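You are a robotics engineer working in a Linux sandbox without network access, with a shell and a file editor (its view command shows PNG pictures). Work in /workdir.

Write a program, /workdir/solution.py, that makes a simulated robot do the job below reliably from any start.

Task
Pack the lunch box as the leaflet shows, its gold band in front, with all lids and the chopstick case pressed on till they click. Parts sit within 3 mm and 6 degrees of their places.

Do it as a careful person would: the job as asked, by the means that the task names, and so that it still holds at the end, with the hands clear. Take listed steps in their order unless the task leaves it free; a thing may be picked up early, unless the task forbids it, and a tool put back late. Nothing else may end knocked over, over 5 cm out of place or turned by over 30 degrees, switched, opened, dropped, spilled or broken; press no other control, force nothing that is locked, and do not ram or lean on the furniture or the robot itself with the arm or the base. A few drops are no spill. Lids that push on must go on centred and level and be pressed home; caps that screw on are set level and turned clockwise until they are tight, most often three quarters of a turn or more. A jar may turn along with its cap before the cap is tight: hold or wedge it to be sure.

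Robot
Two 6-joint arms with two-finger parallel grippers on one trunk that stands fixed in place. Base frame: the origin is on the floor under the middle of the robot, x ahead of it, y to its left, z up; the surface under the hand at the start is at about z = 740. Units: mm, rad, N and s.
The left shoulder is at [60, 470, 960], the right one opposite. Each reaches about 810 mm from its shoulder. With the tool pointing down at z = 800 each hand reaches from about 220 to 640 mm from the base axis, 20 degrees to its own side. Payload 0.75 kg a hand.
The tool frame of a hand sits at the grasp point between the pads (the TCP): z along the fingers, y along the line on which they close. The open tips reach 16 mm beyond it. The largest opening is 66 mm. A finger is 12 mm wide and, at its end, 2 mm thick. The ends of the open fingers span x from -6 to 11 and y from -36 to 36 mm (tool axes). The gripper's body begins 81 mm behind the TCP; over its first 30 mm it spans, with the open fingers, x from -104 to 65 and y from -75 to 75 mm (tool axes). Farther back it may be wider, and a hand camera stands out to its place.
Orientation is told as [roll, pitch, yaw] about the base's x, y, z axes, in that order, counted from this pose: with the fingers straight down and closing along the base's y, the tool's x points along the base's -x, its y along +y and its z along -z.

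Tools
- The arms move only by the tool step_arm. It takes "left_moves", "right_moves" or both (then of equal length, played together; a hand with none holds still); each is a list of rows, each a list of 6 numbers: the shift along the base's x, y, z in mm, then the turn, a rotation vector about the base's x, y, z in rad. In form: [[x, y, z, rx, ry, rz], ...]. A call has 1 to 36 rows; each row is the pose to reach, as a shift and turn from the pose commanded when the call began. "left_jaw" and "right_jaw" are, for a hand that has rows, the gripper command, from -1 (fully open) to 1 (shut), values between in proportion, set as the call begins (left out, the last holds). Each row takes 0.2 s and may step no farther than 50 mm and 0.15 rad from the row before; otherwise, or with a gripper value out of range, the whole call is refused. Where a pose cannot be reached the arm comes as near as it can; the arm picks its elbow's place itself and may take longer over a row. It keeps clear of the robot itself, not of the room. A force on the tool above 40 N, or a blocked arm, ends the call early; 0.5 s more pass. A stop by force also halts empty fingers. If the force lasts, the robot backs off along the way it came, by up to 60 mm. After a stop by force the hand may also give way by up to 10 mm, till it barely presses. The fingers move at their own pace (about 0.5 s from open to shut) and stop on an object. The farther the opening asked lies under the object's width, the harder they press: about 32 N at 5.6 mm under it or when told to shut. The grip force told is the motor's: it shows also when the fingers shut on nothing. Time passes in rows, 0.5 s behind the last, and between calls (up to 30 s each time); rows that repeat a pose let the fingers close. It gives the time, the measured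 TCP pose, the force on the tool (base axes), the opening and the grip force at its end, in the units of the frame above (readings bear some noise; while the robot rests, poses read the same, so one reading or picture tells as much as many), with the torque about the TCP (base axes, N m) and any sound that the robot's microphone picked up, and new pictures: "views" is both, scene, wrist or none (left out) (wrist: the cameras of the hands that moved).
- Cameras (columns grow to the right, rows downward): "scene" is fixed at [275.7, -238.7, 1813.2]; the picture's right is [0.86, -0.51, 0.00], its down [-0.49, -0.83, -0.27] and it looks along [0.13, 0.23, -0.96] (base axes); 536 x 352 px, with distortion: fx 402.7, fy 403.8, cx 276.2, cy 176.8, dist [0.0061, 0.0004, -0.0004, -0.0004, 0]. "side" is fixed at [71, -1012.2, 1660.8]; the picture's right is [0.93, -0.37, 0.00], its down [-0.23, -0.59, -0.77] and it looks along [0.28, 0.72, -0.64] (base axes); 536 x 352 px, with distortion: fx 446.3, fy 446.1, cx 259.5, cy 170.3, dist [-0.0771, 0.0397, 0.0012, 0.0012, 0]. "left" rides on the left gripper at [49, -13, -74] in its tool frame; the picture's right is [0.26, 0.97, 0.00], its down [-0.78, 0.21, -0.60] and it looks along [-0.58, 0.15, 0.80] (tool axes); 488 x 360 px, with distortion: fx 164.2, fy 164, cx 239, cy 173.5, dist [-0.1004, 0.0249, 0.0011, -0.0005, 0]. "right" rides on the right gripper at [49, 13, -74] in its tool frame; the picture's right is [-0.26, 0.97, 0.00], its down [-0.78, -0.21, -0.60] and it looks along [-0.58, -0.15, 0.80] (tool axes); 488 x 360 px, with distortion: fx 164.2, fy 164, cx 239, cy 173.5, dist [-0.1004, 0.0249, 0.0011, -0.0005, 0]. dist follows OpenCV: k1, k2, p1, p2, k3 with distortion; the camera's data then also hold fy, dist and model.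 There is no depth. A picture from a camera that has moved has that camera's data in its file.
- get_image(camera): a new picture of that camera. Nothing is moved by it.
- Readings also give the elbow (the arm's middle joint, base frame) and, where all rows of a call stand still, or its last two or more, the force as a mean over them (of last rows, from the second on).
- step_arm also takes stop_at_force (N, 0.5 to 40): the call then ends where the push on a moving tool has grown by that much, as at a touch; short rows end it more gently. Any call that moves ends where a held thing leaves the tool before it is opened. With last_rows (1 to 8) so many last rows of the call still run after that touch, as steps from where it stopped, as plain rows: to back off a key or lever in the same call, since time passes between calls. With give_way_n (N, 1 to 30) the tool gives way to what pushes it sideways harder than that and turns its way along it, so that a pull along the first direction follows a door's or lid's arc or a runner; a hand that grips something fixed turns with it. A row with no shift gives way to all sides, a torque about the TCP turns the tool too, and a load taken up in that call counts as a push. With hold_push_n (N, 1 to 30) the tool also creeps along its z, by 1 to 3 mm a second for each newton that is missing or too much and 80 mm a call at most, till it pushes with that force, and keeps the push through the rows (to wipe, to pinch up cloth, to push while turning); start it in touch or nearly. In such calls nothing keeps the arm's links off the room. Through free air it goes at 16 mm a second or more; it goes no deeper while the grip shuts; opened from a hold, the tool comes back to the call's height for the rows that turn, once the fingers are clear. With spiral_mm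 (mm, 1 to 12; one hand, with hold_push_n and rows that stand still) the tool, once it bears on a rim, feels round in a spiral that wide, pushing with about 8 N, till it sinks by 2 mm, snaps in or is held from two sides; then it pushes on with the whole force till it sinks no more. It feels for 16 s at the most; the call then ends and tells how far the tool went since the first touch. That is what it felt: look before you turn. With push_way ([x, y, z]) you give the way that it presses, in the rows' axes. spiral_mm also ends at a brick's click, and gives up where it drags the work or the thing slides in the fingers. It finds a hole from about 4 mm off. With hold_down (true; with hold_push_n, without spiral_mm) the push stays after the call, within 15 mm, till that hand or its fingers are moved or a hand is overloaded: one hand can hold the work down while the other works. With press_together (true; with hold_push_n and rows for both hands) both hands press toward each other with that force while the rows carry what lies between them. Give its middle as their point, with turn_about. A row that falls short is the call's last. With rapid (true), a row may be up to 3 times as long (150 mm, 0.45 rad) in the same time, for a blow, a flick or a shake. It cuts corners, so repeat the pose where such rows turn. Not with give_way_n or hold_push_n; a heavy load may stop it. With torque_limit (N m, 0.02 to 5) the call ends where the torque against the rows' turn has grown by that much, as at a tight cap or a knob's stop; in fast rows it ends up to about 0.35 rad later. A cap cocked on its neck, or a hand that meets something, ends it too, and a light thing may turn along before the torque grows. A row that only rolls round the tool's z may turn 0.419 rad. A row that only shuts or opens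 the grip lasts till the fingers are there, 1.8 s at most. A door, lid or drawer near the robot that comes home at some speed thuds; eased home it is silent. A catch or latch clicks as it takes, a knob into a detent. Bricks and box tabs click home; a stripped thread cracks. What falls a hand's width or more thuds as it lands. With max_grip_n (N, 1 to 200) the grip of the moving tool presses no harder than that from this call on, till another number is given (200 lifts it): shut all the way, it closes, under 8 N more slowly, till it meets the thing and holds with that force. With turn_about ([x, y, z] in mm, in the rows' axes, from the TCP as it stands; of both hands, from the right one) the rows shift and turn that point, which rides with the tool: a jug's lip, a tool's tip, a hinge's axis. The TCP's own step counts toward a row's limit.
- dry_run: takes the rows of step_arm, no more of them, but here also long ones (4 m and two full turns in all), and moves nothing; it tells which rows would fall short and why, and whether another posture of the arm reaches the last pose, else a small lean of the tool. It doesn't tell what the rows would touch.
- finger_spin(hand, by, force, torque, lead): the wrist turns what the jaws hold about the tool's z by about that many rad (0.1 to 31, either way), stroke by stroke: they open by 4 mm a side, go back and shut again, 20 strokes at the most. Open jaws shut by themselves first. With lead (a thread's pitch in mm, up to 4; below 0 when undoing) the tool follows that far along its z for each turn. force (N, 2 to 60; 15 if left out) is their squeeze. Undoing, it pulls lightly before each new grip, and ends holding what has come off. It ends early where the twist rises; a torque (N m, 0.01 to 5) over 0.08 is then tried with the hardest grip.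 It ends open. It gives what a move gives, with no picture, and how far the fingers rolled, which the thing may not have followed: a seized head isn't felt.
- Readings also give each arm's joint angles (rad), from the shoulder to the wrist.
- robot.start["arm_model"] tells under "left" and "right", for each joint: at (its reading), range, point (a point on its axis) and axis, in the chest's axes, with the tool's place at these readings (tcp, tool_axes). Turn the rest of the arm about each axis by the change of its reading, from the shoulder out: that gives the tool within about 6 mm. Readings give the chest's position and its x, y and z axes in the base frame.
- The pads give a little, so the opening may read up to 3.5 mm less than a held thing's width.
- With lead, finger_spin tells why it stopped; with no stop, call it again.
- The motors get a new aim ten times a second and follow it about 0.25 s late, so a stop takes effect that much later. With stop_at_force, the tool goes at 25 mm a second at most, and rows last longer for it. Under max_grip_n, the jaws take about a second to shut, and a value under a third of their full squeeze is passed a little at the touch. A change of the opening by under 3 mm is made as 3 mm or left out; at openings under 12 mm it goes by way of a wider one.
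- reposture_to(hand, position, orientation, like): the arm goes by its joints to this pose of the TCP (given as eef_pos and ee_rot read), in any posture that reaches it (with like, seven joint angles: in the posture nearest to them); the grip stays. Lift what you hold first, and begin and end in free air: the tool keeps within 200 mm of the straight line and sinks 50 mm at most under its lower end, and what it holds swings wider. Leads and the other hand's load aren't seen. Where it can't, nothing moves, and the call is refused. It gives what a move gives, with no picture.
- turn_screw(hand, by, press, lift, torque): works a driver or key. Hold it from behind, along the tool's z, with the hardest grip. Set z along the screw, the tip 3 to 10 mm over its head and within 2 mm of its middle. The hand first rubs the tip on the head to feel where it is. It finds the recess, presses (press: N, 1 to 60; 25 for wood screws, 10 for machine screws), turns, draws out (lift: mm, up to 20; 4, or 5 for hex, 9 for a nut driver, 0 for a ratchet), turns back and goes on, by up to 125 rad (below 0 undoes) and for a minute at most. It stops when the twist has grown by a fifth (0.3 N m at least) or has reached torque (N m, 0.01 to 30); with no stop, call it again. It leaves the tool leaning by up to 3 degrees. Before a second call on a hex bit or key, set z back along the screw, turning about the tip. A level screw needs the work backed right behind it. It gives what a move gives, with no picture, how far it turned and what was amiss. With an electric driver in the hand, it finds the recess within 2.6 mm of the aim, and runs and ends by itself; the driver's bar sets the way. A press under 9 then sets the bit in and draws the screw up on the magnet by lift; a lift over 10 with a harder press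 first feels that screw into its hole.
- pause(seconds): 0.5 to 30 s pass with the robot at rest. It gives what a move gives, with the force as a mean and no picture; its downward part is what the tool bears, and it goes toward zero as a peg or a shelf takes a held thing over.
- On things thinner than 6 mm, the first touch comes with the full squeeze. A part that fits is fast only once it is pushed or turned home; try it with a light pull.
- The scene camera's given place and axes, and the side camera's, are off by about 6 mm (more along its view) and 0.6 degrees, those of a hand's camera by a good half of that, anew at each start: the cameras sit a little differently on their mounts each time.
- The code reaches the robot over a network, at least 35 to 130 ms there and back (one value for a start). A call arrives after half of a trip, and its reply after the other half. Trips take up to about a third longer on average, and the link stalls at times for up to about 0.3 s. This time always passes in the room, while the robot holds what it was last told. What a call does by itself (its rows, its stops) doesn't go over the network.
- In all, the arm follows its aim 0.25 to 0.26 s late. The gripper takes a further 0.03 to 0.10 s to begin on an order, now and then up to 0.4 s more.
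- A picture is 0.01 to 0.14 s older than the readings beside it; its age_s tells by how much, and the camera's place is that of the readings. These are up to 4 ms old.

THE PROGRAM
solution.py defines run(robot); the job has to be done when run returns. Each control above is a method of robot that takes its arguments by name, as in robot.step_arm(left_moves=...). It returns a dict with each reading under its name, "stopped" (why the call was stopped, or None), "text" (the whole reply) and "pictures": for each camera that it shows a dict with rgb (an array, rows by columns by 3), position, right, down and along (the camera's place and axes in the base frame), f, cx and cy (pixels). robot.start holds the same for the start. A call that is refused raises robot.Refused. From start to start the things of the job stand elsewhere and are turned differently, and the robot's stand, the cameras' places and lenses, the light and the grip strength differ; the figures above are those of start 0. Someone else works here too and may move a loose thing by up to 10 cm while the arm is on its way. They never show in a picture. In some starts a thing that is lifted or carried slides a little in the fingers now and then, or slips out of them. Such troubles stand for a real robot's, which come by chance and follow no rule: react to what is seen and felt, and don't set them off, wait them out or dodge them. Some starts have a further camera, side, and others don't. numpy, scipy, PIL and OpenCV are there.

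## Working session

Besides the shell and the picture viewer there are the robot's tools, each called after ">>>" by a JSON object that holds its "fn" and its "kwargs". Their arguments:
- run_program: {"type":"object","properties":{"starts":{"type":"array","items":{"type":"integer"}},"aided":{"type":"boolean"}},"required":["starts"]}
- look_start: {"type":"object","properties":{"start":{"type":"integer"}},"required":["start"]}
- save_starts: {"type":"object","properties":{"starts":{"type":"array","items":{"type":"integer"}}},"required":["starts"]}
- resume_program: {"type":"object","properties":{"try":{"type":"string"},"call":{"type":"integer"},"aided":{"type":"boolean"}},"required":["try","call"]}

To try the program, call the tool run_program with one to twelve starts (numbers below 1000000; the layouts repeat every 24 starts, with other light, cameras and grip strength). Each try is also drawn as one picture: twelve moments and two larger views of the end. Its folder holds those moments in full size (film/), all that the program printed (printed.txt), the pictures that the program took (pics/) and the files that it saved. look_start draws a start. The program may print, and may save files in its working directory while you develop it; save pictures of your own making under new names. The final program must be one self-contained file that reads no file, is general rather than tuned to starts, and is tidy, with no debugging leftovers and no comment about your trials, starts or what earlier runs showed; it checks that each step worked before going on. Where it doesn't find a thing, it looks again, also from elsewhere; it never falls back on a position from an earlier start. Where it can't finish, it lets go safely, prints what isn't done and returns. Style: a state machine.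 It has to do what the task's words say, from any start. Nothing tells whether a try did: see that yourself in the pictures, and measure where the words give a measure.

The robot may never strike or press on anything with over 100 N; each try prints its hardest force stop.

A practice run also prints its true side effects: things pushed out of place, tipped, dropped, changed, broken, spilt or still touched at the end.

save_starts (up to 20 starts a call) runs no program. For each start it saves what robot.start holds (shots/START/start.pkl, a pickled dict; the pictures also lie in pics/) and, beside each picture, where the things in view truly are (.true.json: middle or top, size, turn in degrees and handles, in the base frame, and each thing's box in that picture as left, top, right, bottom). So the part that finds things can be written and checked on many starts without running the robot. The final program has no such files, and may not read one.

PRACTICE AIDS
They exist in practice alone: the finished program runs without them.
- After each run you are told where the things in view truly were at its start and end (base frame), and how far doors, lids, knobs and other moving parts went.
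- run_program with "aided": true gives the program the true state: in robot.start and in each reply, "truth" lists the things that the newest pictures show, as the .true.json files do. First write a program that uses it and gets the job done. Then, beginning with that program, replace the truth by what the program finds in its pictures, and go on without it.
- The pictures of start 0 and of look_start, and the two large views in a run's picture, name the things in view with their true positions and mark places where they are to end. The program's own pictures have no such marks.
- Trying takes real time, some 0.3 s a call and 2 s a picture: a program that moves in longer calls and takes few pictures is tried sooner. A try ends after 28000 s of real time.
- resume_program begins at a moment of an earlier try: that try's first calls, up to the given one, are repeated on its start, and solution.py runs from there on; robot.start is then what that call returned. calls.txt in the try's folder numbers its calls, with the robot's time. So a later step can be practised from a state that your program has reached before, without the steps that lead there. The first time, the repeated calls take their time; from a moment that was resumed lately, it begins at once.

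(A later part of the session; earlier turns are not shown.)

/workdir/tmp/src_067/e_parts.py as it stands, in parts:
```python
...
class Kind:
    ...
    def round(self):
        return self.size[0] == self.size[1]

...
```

```bash
cd /workdir/runs; ls 067_start403; for r in 067_*; do echo "$r printed: $(cat $r/printed.txt | tr '\n' ' ' | cut -c1-200)"; done; head -c 1500 067_start403/calls.txt; echo; grep -il "stopped\|left the tool" 067_*/calls.txt
```

```text
calls.txt
film
film.png
pics
printed.txt
solution.py
067_start400 printed: 
067_start401 printed: 
067_start402 printed: 
067_start403 printed: 
067_start404 printed: 
067_start405 printed: 
067_start406 printed: 
067_start407 printed: 
067_start408 printed: 
067_start409 printed: 
067_start410 printed: 
067_start411 printed: 
1 0.8 s reposture_to
2 4.1 s step_arm
3 4.9 s reposture_to
4 7.9 s step_arm
5 11.4 s step_arm
6 12.5 s pause
7 12.6 s get_image
8 16.4 s step_arm
9 20.3 s step_arm
10 21.4 s pause
11 21.5 s get_image
12 25.2 s step_arm
13 26.3 s pause
14 26.5 s get_image
15 29.9 s step_arm
16 31.1 s pause
17 31.2 s get_image
18 34.9 s step_arm
19 36.0 s pause
20 36.1 s get_image
21 41.8 s step_arm
22 42.9 s pause
23 43.0 s get_image
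24 47.1 s step_arm
25 48.2 s pause
26 48.3 s get_image
27 51.0 s step_arm
28 52.1 s pause
29 52.2 s get_image
30 55.5 s step_arm
31 56.6 s pause
32 56.8 s get_image
33 60.4 s step_arm
34 61.6 s pause
35 61.7 s get_image
36 65.3 s step_arm
37 66.5 s pause
38 66.6 s get_image
39 73.4 s step_arm
40 76.9 s step_arm
41 78.1 s pause
42 78.2 s get_image
43 81.9 s step_arm
44 83.0 s pause
45 83.1 s get_image
46 86.6 s step_arm
47 87.7 s pause
48 87.8 s get_image
49 91.2 s step_arm
50 92.3 s pause
51 92.5 s get_image
52 98.5 s step_arm
53 99.7 s pause
54 99.8 s get_image
55 105.0 s step_arm
56 106.2 s pause
57 106.3 s get_image
58 109.3 s step_arm
59 110.5 s pause
60 110.6 s get_image
61 113.8 s step_arm
62 115.0 s pause
63 115.1 s get_image
64 118.3 s step_arm
65 119.5 s pause
66 119.6 s get_image
67 122.8 s step_arm
68 124.0 s pause
69 124.1 s get_image
70 129.8 s step_arm
71 141.3 s step_arm
72 142.4 s pause
73 142.6 s get_image
74 145.4 s step_arm
75 146.5 s pause
76 146.7 s get_image
77 149.5 s step_arm
78 150.7 s pause
79 150.8 s get_image
80 154.0 s step_arm
81 157.
```

View /workdir/runs/067_start403/film.png

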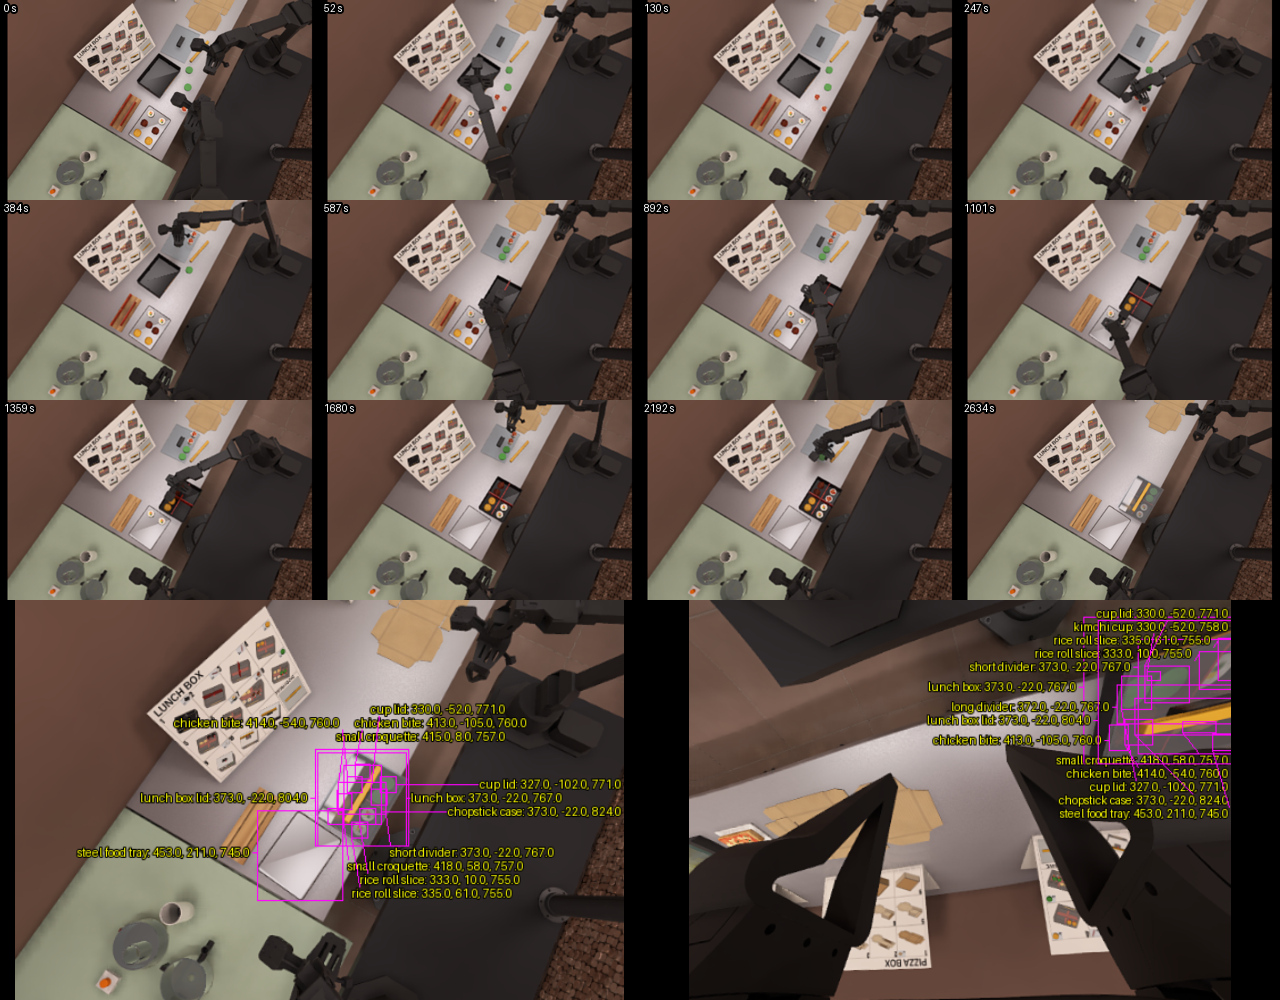

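```bash
cd /workdir/tmp; cat > chk.py <<'P'
import numpy as np,sys
P=[[(-30.5,42.25),(-81.5,42.25)],[(30.5,42.25),(81.5,42.25)],[(-30.5,-42.25),(-81.5,-42.25)],[(30.5,-42.25),(81.5,-42.25)]]
for l in open(sys.argv[1]):
    n,*f=l.split('|'); v=[np.array(x.split(),float) for x in f]
    b=v[0]; a=np.radians(b[2]); R=np.array([[np.cos(a),np.sin(a)],[-np.sin(a),np.cos(a)]])
    e=[];t=[]
    for i,p in enumerate(v[1:9]):
        q=R@(p[:2]-b[:2]); e.append(min(np.hypot(*(q-g)) for g in P[i//2]))
        if len(p)>2: t.append(p[2]-b[2])
    print(n,np.round(e,1),'max %.1f'%max(e),'turn max %d'%max(map(abs,t)))
P
cat > e067.txt <<'E'
400|295 -91 -89|335 -10 -90|336 -62 -89|337 -121 -92|338 -172 -91|251 -9 -90|252 -60 -90|253 -120|252 -174
401|331 -3 -88|373 27 -90|370 79 -89|375 -83 -89|374 -33 -89|286 77 -89|288 26 -89|289 -35|291 -86
402|376 -113 -102|434 -41 -103|422 -93 -102|412 -152 -102|400 -202 -102|342 -75 -102|353 -23 -102|328 -134|317 -185
403|373 -22 -92|415 8 -93|418 58 -93|413 -105 -92|414 -54 -88|333 10 -93|335 61 -92|330 -52|327 -102
404|297 -34 -90|339 -5 -90|338 47 -90|340 -115 -89|339 -64 -90|255 49 -90|255 -4 -91|255 -114|256 -65
405|302 -96 -96|347 -69 -96|353 -19 -96|334 -181 -100|340 -131 -96|268 -10 -96|262 -60 -96|257 -121|251 -173
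406|375 -88 -96|419 -62 -96|425 -11 -95|414 -122 -97|408 -174 -96|336 -54 -96|342 -3 -96|324 -163|329 -114
407|376 -18 -89|418 63 -90|418 12 -89|419 -49 -89|420 -99 -90|333 62 -89|334 12 -90|336 -48|334 -100
408|383 -3 -93|425 25 -93|427 76 -93|422 -88 -93|424 -35 -92|343 29 -93|344 81 -93|339 -32|337 -85
409|373 -43 -91|415 -15 -91|415 38 -90|415 -74 -90|415 -126 -91|332 -13 -92|333 40 -91|331 -73|329 -125
410|329 -77 -96|374 -51 -96|379 -1 -96|363 -162 -96|368 -111 -98|296 9 -96|290 -42 -95|283 -103|279 -154
411|298 27 -91|340 55 -91|342 109 -91|341 -5 -91|340 -56 -90|257 57 -91|258 108 -91|257 -3|256 -55
E
python chk.py e067.txt
```

```text
400 [1.5 2.3 0.8 0.7 1.3 1.3 2.3 2.3] max 2.3 turn max 3
401 [2.1 1.  1.1 1.  0.1 0.3 0.8 0.6] max 2.1 turn max 2
402 [1.1 2.  1.1 0.6 1.2 2.  0.3 1.3] max 2.0 turn max 1
403 [1.6 0.1 0.6 0.2 1.2 1.4 1.  0.9] max 1.6 turn max 4
404 [1.5 1.3 0.9 0.6 1.5 0.6 1.5 1.3] max 1.5 turn max 1
405 [1.1 0.6 1.6 0.9 0.7 1.7 0.9 0.6] max 1.7 turn max 4
406 [1.2 0.6 0.8 0.7 0.8 0.7 1.7 0.8] max 1.7 turn max 1
407 [1.7 1.3 1.3 0.4 1.  0.8 2.1 1.2] max 2.1 turn max 1
408 [1.8 2.5 1.8 0.8 0.9 1.1 0.8 2.9] max 2.9 turn max 1
409 [1.9 1.7 0.4 1.4 1.4 1.1 0.8 1.3] max 1.9 turn max 1
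410 [0.2 0.8 0.7 0.8 0.7 0.3 0.8 0.6] max 0.8 turn max 2
411 [1.9 1.3 1.5 1.4 1.4 1.5 1.8 2.1] max 2.1 turn max 1
```

```bash
cd /workdir/tmp; cat acc.py; python acc.py $(cd ../runs; ls -d 066_* 059_*) 2>&1 | tail -30 | cut -c1-200
```

```text
from rep import *
import glob,re
P={'small croquette':[(-30.5,42.25),(-81.5,42.25)],'chicken bite':[(30.5,42.25),(81.5,42.25)],'rice roll slice':[(-30.5,-42.25),(-81.5,-42.25)],'kimchi cup':[(30.5,-42.25),(81.5,-42.25)]}
N={'small croquette':'croquette','chicken bite':'chicken bite','rice roll slice':'rice roll','kimchi cup':'cup lid'}
out={}
for run in sorted(x.split('/')[-1] for p in sys.argv[1:] for x in glob.glob(f'/workdir/runs/{p}_*')):
    L,X=log_of(run); S=X['states']; b0=X.get('base',0)
    cs=[c for c,s,b in S if s=='review']
    if not cs: continue
    c1=[c for c,s,b in S if c>cs[-1]][0]
    job=harness.job_at(run,c1); T={}
    for e in L[cs[-1]-b0:c1-b0+1]:
        tt=e[2].get('truth',[])
        for n in {t['name'] for t in tt}:
            q=[t for t in tt if t['name']==n]
            if len(q)>=len(T.get(n,[])): T[n]=q
    if 'lunch box' not in T: continue
    b=T['lunch box'][0]
    # refine the box's yaw from the measured one
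    yaw=C.yaw_of(job.scene.box); yaw=np.radians(b['yaw'])+np.clip(C.wrap(yaw-np.radians(b['yaw'])),-.0087,.0087)
    B=C.flat_pose(*b['centre'][:2],740,yaw)
    for n in P:
        for t in T.get(n,[]):
            p=C.apply(C.inverse(B),t['centre'])[:2]; g=min(np.array(P[n]),key=lambda g:C.length(p-g))
            m=min((C.apply(C.inverse(job.scene.box),q.pose[0])[:2] for q in job.scene.parts if q.kind.name==N[n]),key=lambda m:C.length(m-p))
            out.setdefault((n,tuple(g)),[]).append((run,p-g,m-g))
al=[]
for k,v in out.items():
    d=np.array([x[1] for x in v]); m=np.array([x[2] for x in v]); al+=[(C.length(x[1]),k[0],x[0],x[1],x[2]) for x in v]
    print(k[0][:8],np.array(k[1]),len(v),'true',d.mean(0),d.std(0),'meas',m.mean(0),m.std(0),'true-meas',(d-m).mean(0),(d-m).std(0))
for a in sorted(al,key=lambda a:-a[0])[:14]: print(round(a[0],1),*a[1:])
```

```bash
cd /workdir/tmp; python acc.py 066 059 056 051 2>&1 | tail -30 | cut -c1-200
```

```text
small cr [-81.5  42.2] 41 true [ 0.2 -0.5] [0.7 0.8] meas [ 0.8 -0.5] [0.6 0.4] true-meas [-0.6 -0. ] [0.5 0.6]
small cr [-30.5  42.2] 41 true [ 0.5 -0.3] [0.7 0.7] meas [ 0.4 -0.3] [0.6 0.6] true-meas [0.1 0. ] [0.4 0.4]
chicken  [30.5 42.2] 41 true [-0.1  0.1] [0.7 0.6] meas [-0.4 -0.3] [0.7 0.5] true-meas [0.2 0.4] [0.5 0.5]
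chicken  [81.5 42.2] 41 true [0.4 0.3] [0.8 0.8] meas [-0.4 -0.6] [0.7 0.6] true-meas [0.8 0.9] [0.5 0.6]
rice rol [-30.5 -42.2] 41 true [0.2 0.3] [0.6 0.6] meas [0.2 0.6] [0.5 0.5] true-meas [-0.1 -0.3] [0.4 0.4]
rice rol [-81.5 -42.2] 41 true [-0.3  0.1] [0.8 0.9] meas [-0.1  0.4] [0.6 0.5] true-meas [-0.2 -0.3] [0.5 0.7]
kimchi c [ 30.5 -42.2] 41 true [-0.5  0.1] [0.7 0.7] meas [-0.3  0.3] [0.7 0.5] true-meas [-0.2 -0.2] [0.5 0.5]
kimchi c [ 81.5 -42.2] 41 true [-0.1 -0.3] [0.9 0.9] meas [0.2 0. ] [0.9 0.6] true-meas [-0.3 -0.3] [0.4 0.6]
2.5 kimchi cup 051_start302 [1.5 2.1] [1.4 0.9]
2.4 small croquette 066_start332 [ 1.9 -1.5] [ 1.7 -0.7]
2.4 rice roll slice 051_start303 [-0.1  2.4] [0.  1.2]
2.4 kimchi cup 059_start316 [-2.1 -1.1] [-1.8  0.3]
2.3 rice roll slice 066_start332 [ 1.1 -2. ] [ 0.2 -0.7]
2.2 kimchi cup 059_start322 [ 0.9 -2. ] [ 1.3 -0.9]
2.2 kimchi cup 051_start218 [-2.1 -0.6] [-0.9 -0.7]
2.2 chicken bite 066_start326 [0.9 2. ] [ 0.4 -0.2]
2.2 small croquette 066_start330 [ 1.7 -1.3] [ 1.9 -0.9]
2.2 chicken bite 056_start308 [1.7 1.4] [-0.  -0.7]
2.2 chicken bite 059_start318 [-1.4  1.7] [-1.5  0.3]
2.1 rice roll slice 051_start222 [-1.   1.9] [-0.8  1.5]
2.1 rice roll slice 066_start327 [-0.9  2. ] [0.1 0.7]
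2.1 chicken bite 066_start332 [1.9 1. ] [ 0.6 -0.3]
```

```bash
cd /workdir/runs; for r in 067_* 066_start325 066_start326 066_start330 066_start324; do echo "$r: $(grep reposture $r/calls.txt | tail -n +3 | awk '{printf "%s(%ss) ",$1,$2}')"; done; ls 067_start403/pics | wc -l; du -sh /workdir/runs; df -h /workdir | tail -1
```

```text
067_start400: 
067_start401: 
067_start402: 
067_start403: 874(1502.5s) 990(1705.7s) 
067_start404: 
067_start405: 
067_start406: 
067_start407: 
067_start408: 
067_start409: 
067_start410: 
067_start411: 
066_start325: 931(1569.0s) 1160(1945.6s) 
066_start326: 592(1036.1s) 
066_start330: 499(859.4s) 
066_start324: 
514
21G	/workdir/runs
/dev/vda        252G   25G   57G  30% /
```

```bash
cd /workdir; grep -v '#dbg$' src/e_parts.py | sed -n 1,244p | awk '/^class Kind|^@dataclass/,0' | sed -n 1,200p
```

```text
@dataclass(eq=False)
class Kind:
    """A sort of part.  Its frame lies in the middle of its underside, x along its length."""
    name: str
    size: tuple
    colour: callable            # view -> 1 where the picture has its colour, else 0
    patch: tuple                # length, width and height of the level patch that has this colour
    edges: callable             # view -> image that falls across its outline
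    corners: np.ndarray         # of the convex body whose silhouette is that outline
    roughness: float            # pixels by which its true outline strays
    pinch: tuple                # width and height at which the pads hold it
    squeeze: float              # N
    proud: float = 0.0          # how far it stands above its seat before it clicks
    crown: tuple = None         # a food's top as a flat cone: x, y and height of its peak, and its slope

    @property
    def round(self):
        return self.size[0] == self.size[1]

    @property
    def edible(self):
        return self in (CROQUETTE, CHICKEN, RICE)

    @property
    def slots(self):
        return self in (LONG_DIVIDER, SHORT_DIVIDER)

    @property
    def snaps(self):
        return self in (CUP_LID, BOX_LID, CASE)

    def outline(self, eye):
        outline = hull_outline(self.corners, eye)
        if self is BOX_LID:
            return outline[(abs(outline[:, 0, 1]) > 11) | (outline[:, 0, 2] < 20)]
        return outline[outline[:, 0, 2] > 9.9] if self is CUP_LID else outline


LONG_DIVIDER = Kind("long divider", (218, 4, 46), is_red, (218, 14, 32),
                    redness, block((218, 4, 46), 10), 0.4, (4, 35), 200)
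SHORT_DIVIDER = Kind("short divider", (163, 4, 46), is_red, (163, 14, 32),
                     redness, block((163, 4, 46), 10), 0.4, (4, 35), 200)
CROQUETTE = Kind("croquette", (44, 44, 26), is_yellow, (44, 44, 14),
                 yellowness, lathe((16, 1), (21.1, 6), (22.7, 13), (21.1, 20), (16, 25)), 0.8, (42, 13.5), 3.5,
                 crown=(0, 0, 27.5, 0.1))
CHICKEN = Kind("chicken bite", (41, 41, 32), is_brown, (41, 41, 16),
               brownness, lathe((15.5, 1), (20, 7), (22, 16), (20, 25), (15.5, 31)), 1.5, (39, 15.5), 3.5,
               crown=(4, -1.5, 34.4, 0.3))
RICE = Kind("rice roll", (44, 44, 23), is_white, (42, 42, 23),
            whiteness, lathe((20.7, 23)), 0.4, (43, 18), 3, crown=(0, 0, 23, 0))
CUP = Kind("kimchi cup", (41, 41, 28), is_kimchi, (31, 31, 22),
           rim_light, lathe((19.9, 28)), 0.5, (40, 21), 5)
CUP_LID = Kind("cup lid", (47, 47, 10), is_green, (47, 47, 7),
               greenness, lathe((23.4, 0), (23.4, 10)), 0.4, (47, 7), 7, 1.5)
BOX_LID = Kind("box lid", (236, 181, 35), is_black, (70, 28, 24),
               View.darkness, block((70, 28, 35), 12), 0.4, (28, 22), 200, 2.0)
CASE = Kind("chopstick case", (190, 18, 18), is_yellow, (190, 18, 12),
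            yellowness, rounded(block((182, 10, 14))[1::2], 4.0), 0.4, (18, 14), 200, 0.5)
FILLING = (20, 20)              # the patch of colour in a rice roll
CASE_SEAT = 28.0                # height of the clip's floor over the lid's underside


@dataclass(eq=False)
class Part:
    kind: Kind
    place: tuple                # where the leaflet has it, in the frame of its base
    base: object = None         # the part that it is pressed onto, if that is not the box
    pose: tuple = None          # where it was last seen
    skins: tuple = ()           # the pattern on a food's top, as first and as last seen
    astray: np.ndarray = None   # the point near which it may have fallen since
    clicked: bool = False
    packed: bool = False
    flaw: str = None            # what was still amiss when it was left as it is
    tries: int = 0
    rescues: tuple = ()         # the poses of the hand with which it was to be picked up as it lay
    overlooked: int = 0         # how often a look has missed it, though it was there


def leaflet():
    """The parts in the order of the leaflet's steps."""
    floor, back, front, inner, outer = 4.0, 42.25, -42.25, 30.5, 81.5
    places = [(LONG_DIVIDER, 0, 0, floor, 0), (SHORT_DIVIDER, 0, 0, floor, np.pi / 2),
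              (CROQUETTE, -inner, back, floor, 0), (CROQUETTE, -outer, back, floor, 0),
              (CHICKEN, outer, back, floor, 0), (CHICKEN, inner, back, floor, 0),
              (RICE, -inner, front, floor, 0), (RICE, -outer, front, floor, 0),
              (CUP, inner, front, floor, 0), (CUP, outer, front, floor, 0)]
    parts = [Part(kind, flat_pose(*place)) for kind, *place in places]
    parts += [Part(CUP_LID, flat_pose(0, 0, 22.0), cup) for cup in parts[-2:]] + [Part(BOX_LID, flat_pose(0, 0, 46.0))]
    return parts + [Part(CASE, flat_pose(0, 0, CASE_SEAT), parts[-1])]


def fit_edges(kind, views, pose, spread, reaches, neighbours, pivot=(0, 0, 0)):
    """Fit a part's outline where these neighbours do not blur it."""
    sense = "peaks" if kind is CUP else "falls"
    sights = [Sight(view, kind.edges(view), kind.outline, view.hidden.copy(), sense) for view in views]
    for sight, other in itertools.product(sights, neighbours):
        sight.view.hide(apply(other.pose, other.kind.corners), sight.hidden, margin=1)
    reaches = [max(reach, 3 * kind.roughness) for reach in reaches]
    return fit_outline(sights, pose, spread, reaches, 0.06, kind.roughness, pivot)


def fit_part(kind, views, pose, spread, reaches=(8, 4, 2.5), neighbours=()):
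    """Fit a part that stands; spread is how far the pose may be off across, in height, in tilt and in yaw.

    A divider may always lean in its slot, and the outline of a round part tells neither tilt nor yaw.
    """
    across, height, tilt, yaw = spread
    turns = [1e-3, 1e-3, 1e-4] if kind.round else [max(tilt, 0.05 * kind.slots), tilt, yaw]
    return fit_edges(kind, views, pose, [across, across, height] + turns, reaches, neighbours)


def fit_held(kind, view, pose, pads, neighbours):
    """Fit a part that is held at this point of it.  One with flat sides can only slide and pivot between the pads."""
    fits, whole = [], replace(kind, corners=block(kind.size) * [1, 0.82, 1]) if kind.slots else kind
    for slide, pivot, reaches in ((1.5, 0.04, (12, 7, 4, 2.5)), (5.0, 0.2, (24, 16, 10, 6, 4, 2.5))):
        spread = [3.0, 3.0, slide, 1e-3, 1e-3, 1e-4] if kind.round else [slide, 0.3, slide, 0.003, pivot, 0.002]
        fits.append(fit_edges(whole, [view], pose, spread, reaches, neighbours, pads))
    return fits[1] if fits[1].support > fits[0].support + 0.12 and not kind.edible else fits[0]


def upright(kind, pose, height):
    """The level pose, with its underside at this height, that has a part's grip where a leaning pose has it."""
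    return flat_pose(*apply(pose, kind.pinch[1] * UP)[:2], height, yaw_of(pose))


def skin_of(kind, view, pose, half=11.9):
    """The fine pattern on a food's top, in a square of the food's frame."""
    x, y, height, slope = kind.crown
    points = grid_points((-half, -half), (half + 0.1, half + 0.1), 0.7, height)
    points[..., 2] -= slope * np.hypot(points[..., 0] - x, points[..., 1] - y)
    pixels = view.project(apply(pose, points)).astype(np.float32)
    patch = np.log(cv2.remap(view.rgb, pixels[..., 0], pixels[..., 1], cv2.INTER_CUBIC).clip(0) + 25)
    return cv2.GaussianBlur(patch, (0, 0), 1.0) - cv2.GaussianBlur(patch, (0, 0), 3.5)


def fit_skin(kind, skin, view, pose, held, across=7.0):
    """How well a food's skin is seen, from 0 to 1, and where the food then lies, at most across from a pose.

    A held food may hang lower, and is squeezed between the pads.
    """
    closing = pose[1].T @ view.tool[1][:, 1]
    squeeze = 1 - view.width / kind.size[0] if held else 0.0
    spread = np.array([1.5, 2.0] if held else [0.2, 0.1])

    def seen(step, half=11.9):
        squash = np.eye(3) - (squeeze + step[4] / 20) * np.outer(closing, closing)
        return skin_of(kind, view, compose(pose, (np.r_[step[:2], step[3]], squash @ rot_z(step[2] / 20))), half)

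    def misses(step):
        pattern = seen(step)
        return np.r_[14 * (pattern / length(pattern) - skin / length(skin)).ravel(), step[3:] / spread]
    trials = []
    for yaw in np.radians(np.arange(-180, 180, 5)):
        match = cv2.matchTemplate(seen(np.array([0, 0, 20 * yaw, 0, 0]), 11.9 + across), skin, cv2.TM_CCOEFF_NORMED)
        spot = 0.7 * np.array(np.unravel_index(match.argmax(), match.shape)) - across
        trials.append((match.max() + 0.1 * (abs(yaw) < 0.3), np.r_[rot_z(yaw)[:2, :2] @ spot, 20 * yaw, 0, 0]))
    step = max(trials, key=lambda trial: trial[0])[1]
    for _ in range(10):
        slope = np.array([(misses(step + 0.25 * e) - misses(step - 0.25 * e)) / 0.5 for e in np.eye(5)]).T
        step = step - np.linalg.lstsq(slope, misses(step), rcond=None)[0].clip(-1, 1)
    match = 1 - length(misses(step)[:-2] / 14) ** 2 / 2
    return match, compose(pose, flat_pose(step[0], step[1], step[3], step[2] / 20))


def fit_skins(part, view, pose, held=False):
    """Where a food lies by the first of its skins that the view shows, if it is near enough to show any."""
    near = length(view.camera[0] - pose[0]) < 220
    fits = (fit_skin(part.kind, skin, view, pose, held) for skin in part.skins if near)
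    return next((seen for match, seen in fits if match > (0.45 if swivel(seen, pose) < 0.3 else 0.58)), None)
```

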